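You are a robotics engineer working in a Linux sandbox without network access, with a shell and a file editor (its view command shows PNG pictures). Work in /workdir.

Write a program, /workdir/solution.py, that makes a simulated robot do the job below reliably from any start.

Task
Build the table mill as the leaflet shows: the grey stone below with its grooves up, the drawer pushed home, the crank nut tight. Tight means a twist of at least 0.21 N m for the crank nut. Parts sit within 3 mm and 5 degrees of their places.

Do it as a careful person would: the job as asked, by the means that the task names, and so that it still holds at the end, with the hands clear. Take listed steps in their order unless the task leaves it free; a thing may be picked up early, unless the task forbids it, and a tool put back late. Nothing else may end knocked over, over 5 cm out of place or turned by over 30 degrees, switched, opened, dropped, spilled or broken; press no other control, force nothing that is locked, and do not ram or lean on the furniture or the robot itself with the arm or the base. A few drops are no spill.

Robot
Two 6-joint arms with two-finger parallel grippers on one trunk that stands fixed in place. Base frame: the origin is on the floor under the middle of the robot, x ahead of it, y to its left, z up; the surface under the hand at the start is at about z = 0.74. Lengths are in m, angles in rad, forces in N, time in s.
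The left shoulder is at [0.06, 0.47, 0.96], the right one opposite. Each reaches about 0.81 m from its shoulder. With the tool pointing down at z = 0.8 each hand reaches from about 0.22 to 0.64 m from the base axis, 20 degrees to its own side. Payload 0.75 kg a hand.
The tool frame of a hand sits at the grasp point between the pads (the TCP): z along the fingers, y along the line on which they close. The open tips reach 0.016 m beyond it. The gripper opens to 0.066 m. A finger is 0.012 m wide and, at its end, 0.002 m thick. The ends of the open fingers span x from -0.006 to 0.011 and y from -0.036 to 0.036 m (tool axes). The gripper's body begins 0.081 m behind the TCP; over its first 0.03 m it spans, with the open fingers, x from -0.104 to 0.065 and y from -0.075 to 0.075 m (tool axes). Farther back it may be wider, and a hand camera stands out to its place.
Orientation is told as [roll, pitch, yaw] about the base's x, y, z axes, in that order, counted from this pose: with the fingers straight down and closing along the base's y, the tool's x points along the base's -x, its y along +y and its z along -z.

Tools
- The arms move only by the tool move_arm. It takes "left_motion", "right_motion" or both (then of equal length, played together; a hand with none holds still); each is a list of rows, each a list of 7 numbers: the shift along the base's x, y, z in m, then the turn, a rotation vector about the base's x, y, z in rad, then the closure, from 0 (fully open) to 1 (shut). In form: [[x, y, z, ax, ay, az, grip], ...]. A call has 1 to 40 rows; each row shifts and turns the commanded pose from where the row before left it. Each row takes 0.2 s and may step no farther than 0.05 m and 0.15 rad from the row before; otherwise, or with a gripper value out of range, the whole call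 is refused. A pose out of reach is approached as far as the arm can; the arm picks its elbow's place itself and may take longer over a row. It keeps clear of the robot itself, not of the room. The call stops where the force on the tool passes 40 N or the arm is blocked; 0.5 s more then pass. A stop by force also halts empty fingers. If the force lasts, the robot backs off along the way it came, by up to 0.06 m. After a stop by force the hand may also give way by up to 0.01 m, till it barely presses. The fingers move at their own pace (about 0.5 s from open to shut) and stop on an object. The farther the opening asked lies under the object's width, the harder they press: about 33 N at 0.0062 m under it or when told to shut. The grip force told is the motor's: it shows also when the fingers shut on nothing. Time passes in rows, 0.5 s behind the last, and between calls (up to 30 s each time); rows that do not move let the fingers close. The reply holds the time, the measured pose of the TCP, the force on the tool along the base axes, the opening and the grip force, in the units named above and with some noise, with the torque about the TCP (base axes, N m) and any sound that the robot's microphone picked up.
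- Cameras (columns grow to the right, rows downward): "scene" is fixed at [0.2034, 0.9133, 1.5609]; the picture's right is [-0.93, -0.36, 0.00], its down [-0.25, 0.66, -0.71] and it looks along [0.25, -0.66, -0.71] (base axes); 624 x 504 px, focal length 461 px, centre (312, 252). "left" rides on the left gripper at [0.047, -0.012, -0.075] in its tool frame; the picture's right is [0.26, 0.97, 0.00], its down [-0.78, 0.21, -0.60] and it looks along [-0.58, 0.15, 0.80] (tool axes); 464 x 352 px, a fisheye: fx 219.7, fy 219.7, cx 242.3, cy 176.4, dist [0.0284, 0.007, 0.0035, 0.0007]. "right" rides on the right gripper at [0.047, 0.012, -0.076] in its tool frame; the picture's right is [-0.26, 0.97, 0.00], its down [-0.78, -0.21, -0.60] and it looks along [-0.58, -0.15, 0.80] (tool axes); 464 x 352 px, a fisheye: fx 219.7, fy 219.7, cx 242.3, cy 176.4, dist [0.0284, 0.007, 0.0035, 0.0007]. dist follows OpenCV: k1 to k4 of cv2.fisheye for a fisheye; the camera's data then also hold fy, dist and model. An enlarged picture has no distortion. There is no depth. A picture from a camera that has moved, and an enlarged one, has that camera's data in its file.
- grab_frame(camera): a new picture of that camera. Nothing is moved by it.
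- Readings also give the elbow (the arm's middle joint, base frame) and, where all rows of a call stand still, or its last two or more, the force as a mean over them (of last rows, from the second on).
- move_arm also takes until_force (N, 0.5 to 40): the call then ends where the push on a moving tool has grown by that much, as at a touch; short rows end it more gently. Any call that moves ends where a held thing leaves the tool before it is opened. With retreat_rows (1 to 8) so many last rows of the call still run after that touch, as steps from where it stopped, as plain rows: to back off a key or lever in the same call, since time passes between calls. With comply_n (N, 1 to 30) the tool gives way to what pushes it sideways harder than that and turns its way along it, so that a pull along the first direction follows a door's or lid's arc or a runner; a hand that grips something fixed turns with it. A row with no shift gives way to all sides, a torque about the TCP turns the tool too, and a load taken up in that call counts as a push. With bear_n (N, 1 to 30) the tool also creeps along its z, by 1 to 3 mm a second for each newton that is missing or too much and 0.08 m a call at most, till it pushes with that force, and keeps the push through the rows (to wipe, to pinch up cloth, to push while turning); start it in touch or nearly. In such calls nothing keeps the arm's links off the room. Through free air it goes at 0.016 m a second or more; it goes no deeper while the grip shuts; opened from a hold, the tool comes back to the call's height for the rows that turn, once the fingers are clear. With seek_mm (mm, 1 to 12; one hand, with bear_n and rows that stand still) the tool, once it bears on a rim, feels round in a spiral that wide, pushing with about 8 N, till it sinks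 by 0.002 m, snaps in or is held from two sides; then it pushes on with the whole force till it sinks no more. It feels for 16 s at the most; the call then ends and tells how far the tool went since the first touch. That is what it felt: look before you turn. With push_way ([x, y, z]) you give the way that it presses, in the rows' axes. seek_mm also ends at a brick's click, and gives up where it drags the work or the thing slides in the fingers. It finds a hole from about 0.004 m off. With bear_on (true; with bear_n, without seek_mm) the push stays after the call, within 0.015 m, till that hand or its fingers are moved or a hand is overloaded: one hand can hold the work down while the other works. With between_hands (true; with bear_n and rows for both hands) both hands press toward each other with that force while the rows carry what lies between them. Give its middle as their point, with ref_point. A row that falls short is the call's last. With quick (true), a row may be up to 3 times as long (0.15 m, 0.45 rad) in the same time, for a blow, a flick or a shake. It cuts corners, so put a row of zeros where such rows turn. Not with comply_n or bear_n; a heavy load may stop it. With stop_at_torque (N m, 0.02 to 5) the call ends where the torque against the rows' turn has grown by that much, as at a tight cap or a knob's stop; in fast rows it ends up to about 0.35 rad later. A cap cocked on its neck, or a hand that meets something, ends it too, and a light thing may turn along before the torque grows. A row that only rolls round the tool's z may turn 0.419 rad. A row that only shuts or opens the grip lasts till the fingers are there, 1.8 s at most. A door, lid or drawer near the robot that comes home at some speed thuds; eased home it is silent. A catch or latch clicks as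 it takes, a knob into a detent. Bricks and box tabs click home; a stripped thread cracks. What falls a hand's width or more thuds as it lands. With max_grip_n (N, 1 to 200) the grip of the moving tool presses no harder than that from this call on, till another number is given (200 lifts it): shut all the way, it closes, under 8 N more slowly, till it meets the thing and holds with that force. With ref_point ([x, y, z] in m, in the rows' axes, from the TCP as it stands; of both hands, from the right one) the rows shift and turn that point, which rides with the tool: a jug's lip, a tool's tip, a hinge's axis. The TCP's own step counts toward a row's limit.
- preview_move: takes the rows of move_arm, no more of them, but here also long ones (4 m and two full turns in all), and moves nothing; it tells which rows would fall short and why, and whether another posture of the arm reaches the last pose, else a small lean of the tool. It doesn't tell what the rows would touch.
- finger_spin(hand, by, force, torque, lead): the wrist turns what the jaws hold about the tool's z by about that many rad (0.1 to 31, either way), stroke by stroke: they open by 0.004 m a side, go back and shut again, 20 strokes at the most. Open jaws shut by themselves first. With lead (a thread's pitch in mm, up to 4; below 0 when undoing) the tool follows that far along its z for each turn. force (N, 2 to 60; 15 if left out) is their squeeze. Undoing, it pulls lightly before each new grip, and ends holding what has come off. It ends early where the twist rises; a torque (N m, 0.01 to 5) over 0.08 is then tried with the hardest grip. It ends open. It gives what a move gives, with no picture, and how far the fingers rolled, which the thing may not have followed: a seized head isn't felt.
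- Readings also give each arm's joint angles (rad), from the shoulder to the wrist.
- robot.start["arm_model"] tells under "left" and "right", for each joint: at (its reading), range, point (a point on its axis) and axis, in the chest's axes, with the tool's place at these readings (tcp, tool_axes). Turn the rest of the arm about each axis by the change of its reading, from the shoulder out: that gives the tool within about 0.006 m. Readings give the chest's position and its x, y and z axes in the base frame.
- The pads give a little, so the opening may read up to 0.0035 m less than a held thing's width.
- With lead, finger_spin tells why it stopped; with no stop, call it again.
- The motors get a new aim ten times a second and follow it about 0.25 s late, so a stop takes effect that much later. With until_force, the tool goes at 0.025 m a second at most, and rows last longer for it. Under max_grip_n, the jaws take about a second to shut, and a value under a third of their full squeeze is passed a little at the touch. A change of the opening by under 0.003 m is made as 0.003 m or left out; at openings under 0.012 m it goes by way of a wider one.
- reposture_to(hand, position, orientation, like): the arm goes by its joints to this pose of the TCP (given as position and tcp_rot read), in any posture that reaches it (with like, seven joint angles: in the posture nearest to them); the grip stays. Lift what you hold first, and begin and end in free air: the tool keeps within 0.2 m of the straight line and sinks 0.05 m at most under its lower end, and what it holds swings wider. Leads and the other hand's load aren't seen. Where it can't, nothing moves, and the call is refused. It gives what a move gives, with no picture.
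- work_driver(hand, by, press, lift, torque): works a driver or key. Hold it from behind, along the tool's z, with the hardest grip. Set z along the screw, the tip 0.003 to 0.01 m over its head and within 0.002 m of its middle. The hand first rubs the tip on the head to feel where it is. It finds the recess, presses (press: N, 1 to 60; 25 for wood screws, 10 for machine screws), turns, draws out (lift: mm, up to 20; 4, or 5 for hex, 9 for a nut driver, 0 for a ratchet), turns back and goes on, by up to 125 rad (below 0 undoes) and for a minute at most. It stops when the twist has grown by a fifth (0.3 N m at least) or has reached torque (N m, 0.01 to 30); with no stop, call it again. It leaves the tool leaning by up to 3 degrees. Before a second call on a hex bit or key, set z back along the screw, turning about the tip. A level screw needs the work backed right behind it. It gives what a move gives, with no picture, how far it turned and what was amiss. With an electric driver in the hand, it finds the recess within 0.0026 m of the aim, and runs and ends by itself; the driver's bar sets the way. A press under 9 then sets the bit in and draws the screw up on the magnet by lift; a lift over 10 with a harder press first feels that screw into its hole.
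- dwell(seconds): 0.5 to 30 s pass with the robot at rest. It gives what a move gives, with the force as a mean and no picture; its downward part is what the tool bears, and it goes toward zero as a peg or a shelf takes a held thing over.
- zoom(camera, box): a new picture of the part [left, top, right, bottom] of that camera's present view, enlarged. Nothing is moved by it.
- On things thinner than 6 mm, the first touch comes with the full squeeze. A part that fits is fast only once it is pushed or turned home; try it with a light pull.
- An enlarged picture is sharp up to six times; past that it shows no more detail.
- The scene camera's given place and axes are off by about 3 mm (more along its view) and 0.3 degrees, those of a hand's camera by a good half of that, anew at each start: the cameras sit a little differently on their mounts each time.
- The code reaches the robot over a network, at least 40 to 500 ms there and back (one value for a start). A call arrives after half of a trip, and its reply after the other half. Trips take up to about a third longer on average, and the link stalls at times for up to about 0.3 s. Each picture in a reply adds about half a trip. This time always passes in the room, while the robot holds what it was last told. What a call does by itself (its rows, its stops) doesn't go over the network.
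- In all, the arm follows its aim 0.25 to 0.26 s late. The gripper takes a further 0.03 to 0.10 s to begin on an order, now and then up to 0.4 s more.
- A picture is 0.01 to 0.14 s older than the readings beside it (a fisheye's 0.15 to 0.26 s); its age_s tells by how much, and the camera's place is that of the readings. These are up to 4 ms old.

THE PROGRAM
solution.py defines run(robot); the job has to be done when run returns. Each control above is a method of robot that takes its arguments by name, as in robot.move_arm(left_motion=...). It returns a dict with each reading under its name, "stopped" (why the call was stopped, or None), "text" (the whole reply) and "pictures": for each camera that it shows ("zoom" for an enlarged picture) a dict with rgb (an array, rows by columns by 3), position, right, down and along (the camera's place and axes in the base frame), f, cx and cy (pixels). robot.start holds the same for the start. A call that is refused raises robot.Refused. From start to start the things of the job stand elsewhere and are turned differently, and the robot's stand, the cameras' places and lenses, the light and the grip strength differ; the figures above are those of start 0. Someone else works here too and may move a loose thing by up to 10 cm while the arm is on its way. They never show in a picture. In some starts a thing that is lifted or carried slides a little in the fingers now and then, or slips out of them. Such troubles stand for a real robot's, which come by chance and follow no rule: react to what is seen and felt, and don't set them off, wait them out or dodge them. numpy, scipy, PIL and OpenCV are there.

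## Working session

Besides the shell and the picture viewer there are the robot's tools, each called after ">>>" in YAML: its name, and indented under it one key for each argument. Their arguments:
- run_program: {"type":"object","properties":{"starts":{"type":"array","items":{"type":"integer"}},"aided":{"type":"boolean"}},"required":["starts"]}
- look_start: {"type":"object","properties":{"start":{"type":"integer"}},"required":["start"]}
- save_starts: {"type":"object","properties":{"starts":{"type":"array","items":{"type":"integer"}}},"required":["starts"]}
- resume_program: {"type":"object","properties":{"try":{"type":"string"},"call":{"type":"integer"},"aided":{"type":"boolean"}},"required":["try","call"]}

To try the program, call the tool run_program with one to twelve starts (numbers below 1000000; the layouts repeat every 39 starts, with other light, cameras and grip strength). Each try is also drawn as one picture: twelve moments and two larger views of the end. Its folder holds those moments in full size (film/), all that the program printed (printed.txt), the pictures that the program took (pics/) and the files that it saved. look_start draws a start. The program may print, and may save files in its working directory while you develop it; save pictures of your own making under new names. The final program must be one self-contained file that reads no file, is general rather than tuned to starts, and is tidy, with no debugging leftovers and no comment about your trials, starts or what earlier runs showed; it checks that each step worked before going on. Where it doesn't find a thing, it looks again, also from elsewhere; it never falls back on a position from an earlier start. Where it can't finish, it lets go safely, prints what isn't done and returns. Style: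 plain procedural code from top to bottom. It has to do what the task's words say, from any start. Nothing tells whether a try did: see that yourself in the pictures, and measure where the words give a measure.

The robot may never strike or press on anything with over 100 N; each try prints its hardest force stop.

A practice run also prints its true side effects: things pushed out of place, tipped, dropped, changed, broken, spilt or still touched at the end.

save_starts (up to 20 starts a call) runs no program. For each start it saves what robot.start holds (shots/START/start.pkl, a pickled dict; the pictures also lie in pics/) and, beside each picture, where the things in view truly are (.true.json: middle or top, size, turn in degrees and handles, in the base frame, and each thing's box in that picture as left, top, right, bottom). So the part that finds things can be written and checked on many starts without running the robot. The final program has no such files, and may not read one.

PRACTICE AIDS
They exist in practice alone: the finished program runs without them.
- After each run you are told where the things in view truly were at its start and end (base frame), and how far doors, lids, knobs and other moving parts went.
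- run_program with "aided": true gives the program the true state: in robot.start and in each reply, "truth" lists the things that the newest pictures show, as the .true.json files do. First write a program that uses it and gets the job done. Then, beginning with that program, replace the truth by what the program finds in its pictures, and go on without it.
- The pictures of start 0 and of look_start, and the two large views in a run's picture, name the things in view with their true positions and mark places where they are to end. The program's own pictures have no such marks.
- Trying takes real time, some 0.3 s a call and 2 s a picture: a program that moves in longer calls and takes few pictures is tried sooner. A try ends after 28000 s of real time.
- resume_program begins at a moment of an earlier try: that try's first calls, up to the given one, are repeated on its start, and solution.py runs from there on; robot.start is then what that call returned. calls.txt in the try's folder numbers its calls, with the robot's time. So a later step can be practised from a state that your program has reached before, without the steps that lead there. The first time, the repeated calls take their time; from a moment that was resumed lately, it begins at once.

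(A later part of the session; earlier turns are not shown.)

```bash
cd /workdir && cat src/70_act.py src/80_job.py dev/hooks.py dev/env2.py dev/mock.py dev/tools.py build.sh tmp/t2.py
```

```text
# ---------------------------------------------------------------- taking and setting down

def travel(hand, T):
    """Takes the tool to T through free air."""
    at, path = ARM[hand]['q'], []
    for q in plan_way(hand, joints_for(hand, T)):
        shares = np.linspace(0, 1, int(stretch(hand, at, q) / (0.022 if ARM[hand]['held'] else 0.03)) + 3)[1:]
        path += [at + (q - at) * s * s * (3 - 2 * s) for s in shares]
        at = q
    follow(hand, path, 1)


def stand_by(hand, busy, points=None, sight=UP):
    """Gets the idle hand out of the way of the busy bodies, to where it sees the points if there are any."""
    lens = lens_of(hand)
    if gap(arm_bodies(hand), busy, 0.045) == 0.045:
        if points is None:
            return
        eye, look = lens['T'][:3, 3], unit(points.mean(0) - lens['T'][:3, 3])
        if (look @ lens['T'][:3, 2] > 0.85 and norm(points.mean(0) - eye) < 0.42 and abs(look @ sight) < 0.75
                and hidden(eye, points, fixed_bodies() + busy + hand_bodies(tool_pose(hand), FULL_OPENING, False)).mean() < 0.3):
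            return
    if points is None:
        points = apply(PLACE['base'], [[0, 0, 0.25]])
    T = plan_lookout(hand, points, busy, sight)
    ARM[hand]['grip'] = 0.0
    travel(hand, home(hand) if T is None else T)


def home(hand):
    side = 1 if hand == 'left' else -1
    return pose([0.1, 0.17 * side, 1.13], rot_z(-1.4 * side) @ TOOL_DOWN)


def grip_prior(hand, scale=1.0):
    """How far a held part may have shifted between the fingers."""
    R = tool_pose(hand)[:3, :3]
    return np.kron(np.eye(2), R) @ spread_of([2 * MM, 1 * MM, 2 * MM], [0.025, 0.05, 0.03]) * scale


def check_hold(hand, cameras=(), scale=1.0):
    """Sees how the part sits in the hand."""
    name = ARM[hand]['held']
    if ARM[hand]['width'] > ARM[hand]['held_width'] - 4.5 * MM:
        pics = views(name, hand, cameras)
        for widen in (1, 4):
            if measure(name, pics, grip_prior(hand, scale * widen), apply(tool_pose(hand), [2.5 * MM, 0, 0.008])):
                return
    raise Setback(f'the {kind(name)} is not in the hand as it should be')


def close_on(name, taking, prior):
    """Brings the open hand from nearby round the part, guided by its camera, and shuts it."""
    hand, arm = taking['hand'], ARM[taking['hand']]
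    arm['grip'] = float(max(0, 1 - taking['opening'] / FULL_OPENING))
    planned = PLACE[name]
    travel(hand, shifted(planned @ taking['G'], taking['away']))
    if not measure(name, views(name, hand, ['scene']), prior):
        if not any(a['held'] == name for a in ARM.values()):
            RIG['last seen'][name] = PLACE.pop(name)
        raise Setback(f'the {kind(name)} is not where it was')
    moved = difference(PLACE[name], planned)
    if norm(moved[:3]) > 0.012 or norm(moved[3:]) > 0.2:
        raise Setback(f'the {kind(name)} has moved')
    settle(hand, shifted(PLACE[name] @ taking['G'], taking['away']), 2 * MM, tries=3)
    left = slide(hand, shifted(PLACE[name] @ taking['G'], 0.3 * taking['away']), 0.018)
    measure(name, views(name, hand), prior / 2)
    T = PLACE[name] @ taking['G']
    settle(hand, shifted(T, 0.3 * taking['away']), 1.2 * MM, tries=3)
    if left > 4 * MM or slide(hand, T, 0.008, 8) > 3 * MM:
        slide(hand, shifted(T, taking['away']), 0.02)
        raise Setback(f'the {hand} hand met something on its way to the {kind(name)}')
    settle(hand, T, 1.0 * MM, tries=3)
    in_hand = inv(tool_pose(hand)) @ PLACE[name]
    set_opening(hand, 0)
    if abs(arm['width'] - taking['width']) > 5 * MM:
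        let_go(hand, taking['opening'], taking['away'])
        raise Setback(f'the {hand} hand missed the {kind(name)}')
    in_hand[1, 3] = inv(taking['G'])[1, 3]
    return in_hand


def hold(hand, name, in_hand):
    ARM[hand].update(held=name, in_hand=in_hand, held_width=ARM[hand]['width'])
    carry_along(hand)


def let_go(hand, opening, away):
    relax(hand)
    ARM[hand]['held'] = None
    set_opening(hand, opening)
    slide(hand, shifted(tool_pose(hand), 0.25 * away), 0.012)
    slide(hand, shifted(tool_pose(hand), 0.75 * away), 0.035)


def take(name, taking):
    hand = taking['hand']
    T = PLACE[name] @ taking['G']
    stand_by(OTHER[hand], posed_bodies(hand, [T, shifted(T, taking['away'])], taking['opening']))
    hold(hand, name, close_on(name, taking, lying_prior(name, PLACE[name])))
    slide(hand, shifted(tool_pose(hand), 0.045 * UP), 0.012, 25)
    check_hold(hand, ['scene'])


def hand_over(giver, plan):
    name, taker = ARM[giver]['held'], OTHER[giver]
    part = MESH[kind(name)], plan['tool'] @ ARM[giver]['in_hand']
    stand_by(taker, posed_bodies(giver, [plan['tool']], FULL_OPENING) + [part])
    travel(giver, plan['tool'])
    settle(giver, plan['tool'], 3 * MM, tries=2)
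    check_hold(giver, ['scene'])
    in_hand = close_on(name, plan['taking'], spread_of(2.5 * MM, 0.025))
    ARM[giver]['held'] = None
    hold(taker, name, in_hand)
    relax(taker)
    let_go(giver, plan['opening'], plan['away'])
    check_hold(taker, [giver])


def set_down(hand, plan, clear, entry):
    """Lowers the held part onto its seat. From clear upward it is free of everything, and at entry its fit begins."""
    arm, name, seat = ARM[hand], ARM[hand]['held'], plan['seat']
    m = MESH[kind(name)]

    def tool_at(height):
        return shifted(seat, height * UP) @ inv(arm['in_hand'])

    busy = posed_bodies(hand, [tool_at(0), tool_at(clear + 0.025), shifted(tool_at(0), plan['away'])], plan['opening'])
    stand_by(OTHER[hand], busy, apply(shifted(seat, entry * UP), dots(m, 0.012)),
             unit(apply(seat, m['centre']) - apply(tool_at(0), arm['mount'][:3, 3])))
    travel(hand, tool_at(clear + 0.025))
    settle(hand, tool_at(clear + 0.02), 2.5 * MM, tries=2)
    cameras = [OTHER[hand], 'scene']
    check_hold(hand, cameras)
    settle(hand, tool_at(clear + 0.012), 1.5 * MM, arm['in_hand'][:3, 3], 3)
    slide(hand, tool_at(entry + 5 * MM), 0.012, 8)
    for _ in range(3):
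        settle(hand, tool_at(entry + 4 * MM), 0.7 * MM, arm['in_hand'][:3, 3])
        check_hold(hand, cameras, 0.4)
        off = difference(PLACE[name], seat)
        if norm(off[:2]) < 1.1 * MM and norm(off[3:5]) < 0.02:
            break
    slide(hand, tool_at(-DEEPER), 0.007, 8)
    check_hold(hand, cameras)
    print(name, 'on seat', (difference(PLACE[name], seat) * 1e3).round(1))
    let_go(hand, plan['opening'], plan['away'])
    measure(name, views(name, hand, cameras), spread_of([2 * MM, 2 * MM, 5 * MM], 0.03))
    print(name, 'let go', (difference(PLACE[name], seat) * 1e3).round(1))


DEEPER = 0.02


# ---------------------------------------------------------------- the job

# The leaflet's order: the part, its seat on the base (mm, degrees), and the heights over the seat (mm) at which it
# is free of everything and at which its fit begins.
STEPS = [('drawer', (-127, 0, 8, 0), 8, 8), ('bed', (0, 0, 60, 0), 8, 8), ('spindle', (0, 0, 60, 0), 24, 8),
         ('rynd', (0, 0, 84, 0), 40, 40), ('runner', (0, 0, 86, 0), 38, 12), ('case', (0, 0, 60, 0), 64, 8),
         ('damsel', (0, 0, 98, 0), 36, 26),
         *[(f'leg{k + 1}', (x, y, 45.5, 0), 15, 15) for k, (x, y) in enumerate(LEG_HOLES)],
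         ('frame', (0, 0, 161, 0), 15, 15), ('hopper', (0, 0, 159, 0), 17, 14), ('crank', (*STUD, 66, -90), 32, 32),
         ('lid', (0, 0, 223.5, 0), 8, 8), ('nut', (*STUD, 80, 0), 18, 18)]
LOOKS = [((0.34, 0.42, 0.96), 0, 0.1, 0), ((0.46, 0.44, 0.96), 0, 0.25, -1.3), ((0.50, 0.24, 0.97), -0.45, 0.45, 0),
         ((0.40, 0.12, 0.98), -1.3, 0.35, 0), ((0.33, 0.20, 0.98), -0.7, 0.0, 1.3)]


def look_round(hand):
    """Takes the hand over its half of the mat, and learns the errors of its camera and arm. Returns the pictures."""
    side, arm, pics = 1 if hand == 'left' else -1, ARM[hand], []
    for k, (p, az, tilt, roll) in enumerate(LOOKS):
        arm['grip'] = 0.0 if k % 2 == 0 else 0.5
        travel(hand, pose(np.multiply(p, [1, side, 1]), rot_z(side * az) @ rot_y(-tilt) @ TOOL_DOWN @ rot_z(side * roll)))
        pics.append((snap(hand), arm['width'], arm['q']))
    calibrate_mount(hand, [(pic, width) for pic, width, _ in pics])
    now = arm['q'], arm['width']
    for pic, width, q in pics:
        arm['width'] = width
        take_reading(hand, chain(hand, q)[0])
        pic.update(T=lens_of(hand)['T'], robot=robot_in_view(hand))
        pic['sure'] = calibrate(pic)
    arm['width'] = now[1]
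    return [pic for pic, _, _ in pics if pic['sure']]


def survey():
    for hand in ARM:
        goal = joints_for(hand, home(hand))
        follow(hand, np.linspace(ARM[hand]['q'], goal, 14)[1:])
    if not find_base():
        raise Setback('the base is not to be seen')
    tiles = scene_tiles()
    calibrate_scene(tiles)
    stands = {f'leg{k + 1}': PLACE['rack'] @ pose([0, 0.075 - 0.05 * k, 0]) for k in range(4)}
    PLACE.update(stands, spindle=PLACE['block'])
    names = [step[0] for step in STEPS]
    accept([f for name in names if name not in PLACE for f in finds(name, tiles)], 0.3)
    pics = tiles
    for hand in ARM:
        pics = pics + look_round(hand)
        travel(hand, home(hand))
    for name in names:
        if name in PLACE:
            near = [pic for pic in pics if shows(pic, middle(name))]
            ok = measure(name, near, lying_prior(name, PLACE[name]), enough=0)
            print(name, ok, middle(name).round(4), round(lean(PLACE[name]) / DEG))
        else:
            print(name, 'not found')


def mount(name, seat, clear, entry):
    seats, rise = seat @ twins(name), clear + 0.02
    for _ in range(4):
        hand = next((hand for hand in ARM if ARM[hand]['held'] == name), None)
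        if hand is None:
            cost, taking = plan_fetching(name, seats, rise)
            take(name, taking)
            continue
        in_hand, width = ARM[hand]['in_hand'], ARM[hand]['held_width']
        cost, plan = plan_setting(hand, name, in_hand, width, seats, rise)
        if cost > 12:
            other, passing = plan_passing(hand, name, in_hand, width, finishing(name, seats, rise))
            if other < cost:
                if 'taking' in passing:
                    hand_over(hand, passing)
                else:
                    set_down(hand, passing, 0.005, 0.005)
                continue
        set_down(hand, plan, clear, entry)
        return


def run(robot):
    connect(robot)
    RIG['last seen'] = {}
    survey()
    for name, (x, y, z, yaw), clear, entry in STEPS[:4]:
        mount(name, PLACE['base'] @ pose(np.array([x, y, z]) * MM, rot_z(yaw * DEG)), clear * MM, entry * MM)


# ---- development hooks
import os, sys, time, pickle, copy, traceback
os.makedirs('dbg', exist_ok=True)
np.set_printoptions(precision=1, suppress=True, linewidth=200)
cv2.setNumThreads(1)
DEV = dict(n=0, t=0.0, log=open('log.txt', 'w'), depth=0, k=0, cpu=time.process_time())
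def log(*a):
    print(f"[{DEV['n']:4d} {DEV['t']:6.1f} {time.process_time() - DEV['cpu']:5.0f}]" + ' ' * DEV['depth'], *a, file=DEV['log'], flush=True)
class Proxy:
    def __init__(s, r): s.r = r; s.start = r.start; s.Refused = r.Refused
    def __getattr__(s, name):
        f = getattr(s.r, name)
        def call(**k):
            r = f(**k); DEV['n'] += 1; DEV['t'] = r.get('t', DEV['t'])
            if name not in ('grab_frame', 'zoom'):
                extra = [l for l in r['text'].split('\n') if l and not l.startswith(('t:', 'left_', 'right_', 'chest'))]
                if extra or r['stopped']: log('REPLY', r['stopped'], extra)
            return r
        return call
def traced(name, show=None, state=False):
    f = globals()[name]
    def g(*a, **k):
        if state: save_state(name)
        log('>', name, *[x for x in a if isinstance(x, (str, float, int))]); DEV['depth'] += 1
        try: r = f(*a, **k)
        except Setback as e: log('! Setback', e); raise
        finally: DEV['depth'] -= 1
        if show: log('<', name, show(r, *a, **k))
        return r
    globals()[name] = g
def quiet(name, show):
    f = globals()[name]
    def g(*a, **k):
        n = DEV['n']; r = f(*a, **k); log(name, f"({DEV['n'] - n})", show(r, *a, **k)); return r
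    globals()[name] = g
def save_state(tag):
    rig = {k: v for k, v in RIG.items() if k not in ('robot', 'scene')}
    slim = lambda p: {k: v for k, v in p.items() if k in ('T', 'f', 'dist', 'c', 'valid', 'robot') and k != 'robot'}
    pickle.dump(dict(ARM={h: dict(a, lens=slim(a['lens'])) for h, a in ARM.items()}, PLACE=PLACE, RIG=dict(rig, scene=slim(RIG['scene']))), open(f"dbg/state_{DEV['n']}.pkl", 'wb'))
def overlay(pic, bodies, others, tag, crop=None):
    im = np.clip(255 * (pic['image'] / 255) ** 0.8, 0, 255).astype(np.uint8)
    im = cv2.resize(im, None, fx=2, fy=2, interpolation=cv2.INTER_CUBIC)
    for B, O, col in ((others, bodies, (0, 200, 255)), (bodies, others, (0, 255, 0))):
        if B:
            u = ((project(pic, outline(pic, B, O, gap=2, most=1500)[0]) + .5) * 2).astype(int)
            ok = (u[:, 0] >= 0) & (u[:, 1] >= 0) & (u[:, 0] < im.shape[1]) & (u[:, 1] < im.shape[0]); im[u[ok, 1], u[ok, 0]] = col
    if pic.get('camera') != 'scene': im = im[::-1, ::-1]
    cv2.imwrite(f"dbg/{DEV['n']:04d}_{tag}_{pic.get('camera')}.jpg", im[..., ::-1], [1, 85])
_align = align
def align(*a, **k):
    DEV['fit'] = _align(*a, **k); return DEV['fit']
_measure = measure
def measure(name, pics, prior, *a, **k):
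    T0 = PLACE[name]; c = MESH[kind(name)]['centre']; r = _measure(name, pics, prior, *a, **k); f = DEV['fit']
    each = [refine([p], [(MESH[kind(name)], f['motion'] @ T0)], all_but(name), apply(T0, c), prior * 1e-3, np.zeros(prior.shape[1]), (1,), 300) for p in pics[:4]]
    log('measure', name, r, f"score {f['score']:.2f}", ' '.join(f"{p['camera'][0]}:{e['score']:.2f}/{e['count']}" for p, e in zip(pics, each)), 'moved', difference(f['motion'] @ T0 @ pose(c), T0 @ pose(c)) * 1e3)
    if DRAW or not r:
        for p in pics[:3]: overlay(p, [(MESH[kind(name)], f['motion'] @ T0)], all_but(name), name)
    return r
_calibrate = calibrate
def calibrate(pic, *a):
    h = pic['camera']; T0 = tool_pose(h); r = _calibrate(pic, *a); f = DEV['fit']
    log('calibrate', h, r, f"score {f['score']:.2f}/{f['count']}", difference(tool_pose(h), T0) * 1e3, 'r', ARM[h]['error'][12:] * 1e3)
    if not r: overlay(pic, all_but(), [], 'cal')
    return r
_send = send
def send(hand, aims, rest=0, **o):
    r = _send(hand, aims, rest, **o); a = ARM[hand]
    print(hand, a['held'], *np.r_[a['q'], a['aim'], a['slack'], a['wrench'], a['width']].round(4), file=DEV.setdefault('j', open('joints.txt', 'a')), flush=True)
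    return r
def tilt_of(T): return round(np.degrees(np.arccos(-T[2, 2])))
DRAW = True
quiet('settle', lambda r, h, T, within=0, point=(0, 0, 0), *a, **k: (h, miss(h, T, point) * 1e3))
quiet('slide', lambda r, h, T, *a, **k: (h, f'left {r * 1e3:.1f}', miss(h, T, (0, 0, 0)) * 1e3, ARM[h]['wrench'][:3]))
quiet('travel', lambda r, h, T: (h, miss(h, T, (0, 0, 0)) * 1e3))
quiet('relax', lambda r, h, *a: (h, ARM[h]['wrench'][:3]))
quiet('set_opening', lambda r, h, w: (h, f"{w * 1e3:.1f} -> {ARM[h]['width'] * 1e3:.1f}"))
quiet('calibrate_mount', lambda r, h, s: (h, difference(ARM[h]['mount'], ARM[h]['told_mount']) * 1e3, DEV['fit']['score']))
quiet('plan_fetching', lambda r, name, *a: (name, round(r[0], 1), r[1] and (r[1]['hand'], 'tilt', tilt_of(PLACE[name] @ r[1]['G']), 'camz', round((PLACE[name] @ r[1]['G'])[2, 0], 2), 'w', round(r[1]['width'] * 1e3, 1), 'at', r[1]['G'][:3, 3] * 1e3)))
_accept = accept
def accept(found, least):
    _accept(found, least)
    for name in sorted({f[2] for f in found}):
        log('finds', name, name in PLACE, *[f"{s:.2f}@{(apply(T, MESH[kind(name)]['centre'])[:2] * 1e3).round()}" for s, T, n in sorted(found, key=lambda f: -f[0]) if n == name][:5])
for _n in ('survey', 'take', 'hand_over', 'set_down'): traced(_n)
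traced('mount', state=True)
_print = print
def print(*a, **k):
    if 'file' not in k: log('PRINT', *a)
    if 'file' in k or not QUIET: _print(*a, **k)
QUIET = True
_run = run
def run(robot):
    try: (main if 'main' in globals() else _run)(Proxy(robot))
    except Exception: log(traceback.format_exc()); _print(traceback.format_exc()[-300:])
    save_state('end'); log('END')
def restore(robot, path):
    s = pickle.load(open(path, 'rb')); ARM.update(s['ARM']); PLACE.update(s['PLACE']); RIG.update(s['RIG'], robot=robot); DEV['n'] = int(path.split('_')[-1][:-4])
import glob
for _f in sorted(glob.glob('/workdir/src/*.py'))+['/workdir/dev/tools.py']: exec(compile(open(_f).read(),_f,'exec'))
exec(open('/workdir/dev/env2.py').read())
NAME={'flour drawer':'drawer','bed stone':'bed','mill spindle':'spindle','iron rynd':'rynd','runner stone':'runner','stone case':'case','brass damsel':'damsel','turned leg':'leg','hopper frame':'frame','mill hopper':'hopper','hopper lid':'lid','crank handle':'crank','crank nut':'nut'}
YAW0={'drawer':90,'frame':90}
class Fake: pass
def load_start(s):
    r=Fake(); r.start=pickle.load(open(f'/workdir/shots/{s}/start.pkl','rb')); PLACE.clear(); connect(r); return r
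def true_places(s):
    ts=truth(s); sp=[t for t in ts if t['name']=='mill spindle'][0]['centre']; off=np.r_[sp[0]-.35,sp[1]-.52,0]
    B=pose(np.array([.525,.155,.752])+off)
    out=dict(base=B,mat=B,rack=B@pose([-.175,-.395,0]),block=B@pose([-.175,.365,0]))
    keep=dict(PLACE); PLACE.update(out)
    for k in range(4): out[f'leg{k+1}']=out['rack']@pose([0,.075-.05*k,0])
    for t in ts:
        n=NAME[t['name']]
        if n=='leg': continue
        m=MESH[n]; R=rot_z((t['yaw']+YAW0.get(n,0))*DEG)
        if t['tilt']>45: R=R@min(rests(n),key=lambda R:abs(np.degrees(np.arccos(R[2,2]))-t['tilt']))
        c=np.r_[t['centre'][:2],.752]+R@(m['mass_centre']-m['centre'])*[1,1,0]
        out[n]=laid(m,R,c[None])[0] if t['tilt'] else pose(np.r_[t['centre'][:2],.752]-R@(m['centre']*[1,1,0]),R)
    PLACE.clear(); PLACE.update(keep)
    return out
import pickle,json,time,sys,os
from PIL import Image
np.set_printoptions(precision=4,suppress=True,linewidth=200)
def draw(pic,bodies,others=(),scale=2,col=(0,255,0),im=None,gap=1.5):
    if im is None: im=cv2.resize(np.clip(pic['image'],0,255).astype(np.uint8),None,fx=scale,fy=scale,interpolation=cv2.INTER_CUBIC)
    P,_=outline(pic,list(bodies),list(others),gap=gap,most=4000)
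    u=((project(pic,P)+.5)*scale).astype(int)
    ok=(u[:,0]>=0)&(u[:,1]>=0)&(u[:,0]<im.shape[1])&(u[:,1]<im.shape[0]); im[u[ok,1],u[ok,0]]=col
    return im
def sheet(ims,cols,name='tmp/a.png',width=None):
    h=max(i.shape[0] for i in ims); w=max(i.shape[1] for i in ims)
    out=np.zeros((h*((len(ims)+cols-1)//cols),w*cols,3),np.uint8)
    for k,i in enumerate(ims): out[k//cols*h:k//cols*h+i.shape[0],k%cols*w:k%cols*w+i.shape[1]]=i
    if width: out=cv2.resize(out,None,fx=width/out.shape[1],fy=width/out.shape[1],interpolation=cv2.INTER_AREA)
    Image.fromarray(out).save(name)
def truth(s):
    seen={}
    for c in ['scene','left','right']:
        for t in json.load(open(f'/workdir/shots/{s%39}/pics/000_{c}.true.json'))['things']: seen[(t['name'],tuple(t['centre']))]=t
    return list(seen.values())
#!/bin/bash
# ./build.sh [extra files]  -> dev build;  ./build.sh final -> final build
cd /workdir
if [ "$1" = final ]; then cat src/*.py > solution.py; else (echo "import os; os.environ['OMP_NUM_THREADS']=os.environ['OPENBLAS_NUM_THREADS']='1'"; cat src/*.py dev/hooks.py "$@") > solution.py; fi
python3 -c "import ast;ast.parse(open('/workdir/solution.py').read())"
exec(open('dev/mock.py').read())
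STEPS=[('drawer',(-128,0,8,0),.008),('bed',(0,0,60,0),.008),('spindle',(0,0,60,0),.024),('rynd',(0,0,84,0),.04),('runner',(0,0,86,0),.038),('case',(0,0,60,0),.064),('damsel',(0,0,98,0),.036)]+[(f'leg{k+1}',(x,y,45.5,0),.015) for k,(x,y) in enumerate(LEG_HOLES)]+[('frame',(0,0,161,0),.015),('hopper',(0,0,159,0),.014),('crank',(0,-140,66,-90),.032),('lid',(0,0,223.5,0),.008),('nut',(0,-140,80,0),.018)]
def tl(T): return round(np.degrees(np.arccos(-T[2,2])))
for s in map(int,sys.argv[1:]):
    load_start(s); PLACE.update(true_places(s)); out=[]
    for name,(x,y,z,yaw),rise in STEPS:
        if name not in PLACE: continue
        seat=PLACE['base']@pose(np.array([x,y,z])*MM,rot_z(yaw*DEG)); seats=seat@twins(name); t=time.time(); rise+=.015
        cost,tk=plan_fetching(name,seats,rise); txt=f'{name}:{cost:.1f}'
        if tk:
            h=tk['hand']; txt+=f" {h[0]}{tl(PLACE[name]@tk['G'])}"
            c,p=plan_setting(h,name,inv(tk['G']),tk['width'],seats,rise)
            if c>12:
                c,p=plan_passing(h,name,inv(tk['G']),tk['width'],finishing(name,seats,rise))
                if p and 'taking' in p: txt+=f" >H{tl(seat@p['taking']['G'])}"
                elif p: txt+=f" >S{(p['seat'][:2,3]*1e3).round()}"
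        out.append(txt+(f' ({time.time()-t:.0f}s)' if time.time()-t>2 else '')); PLACE[name]=seat if name!='drawer' else seat@pose([.07,0,0])
    print(s,' | '.join(out),flush=True)
```

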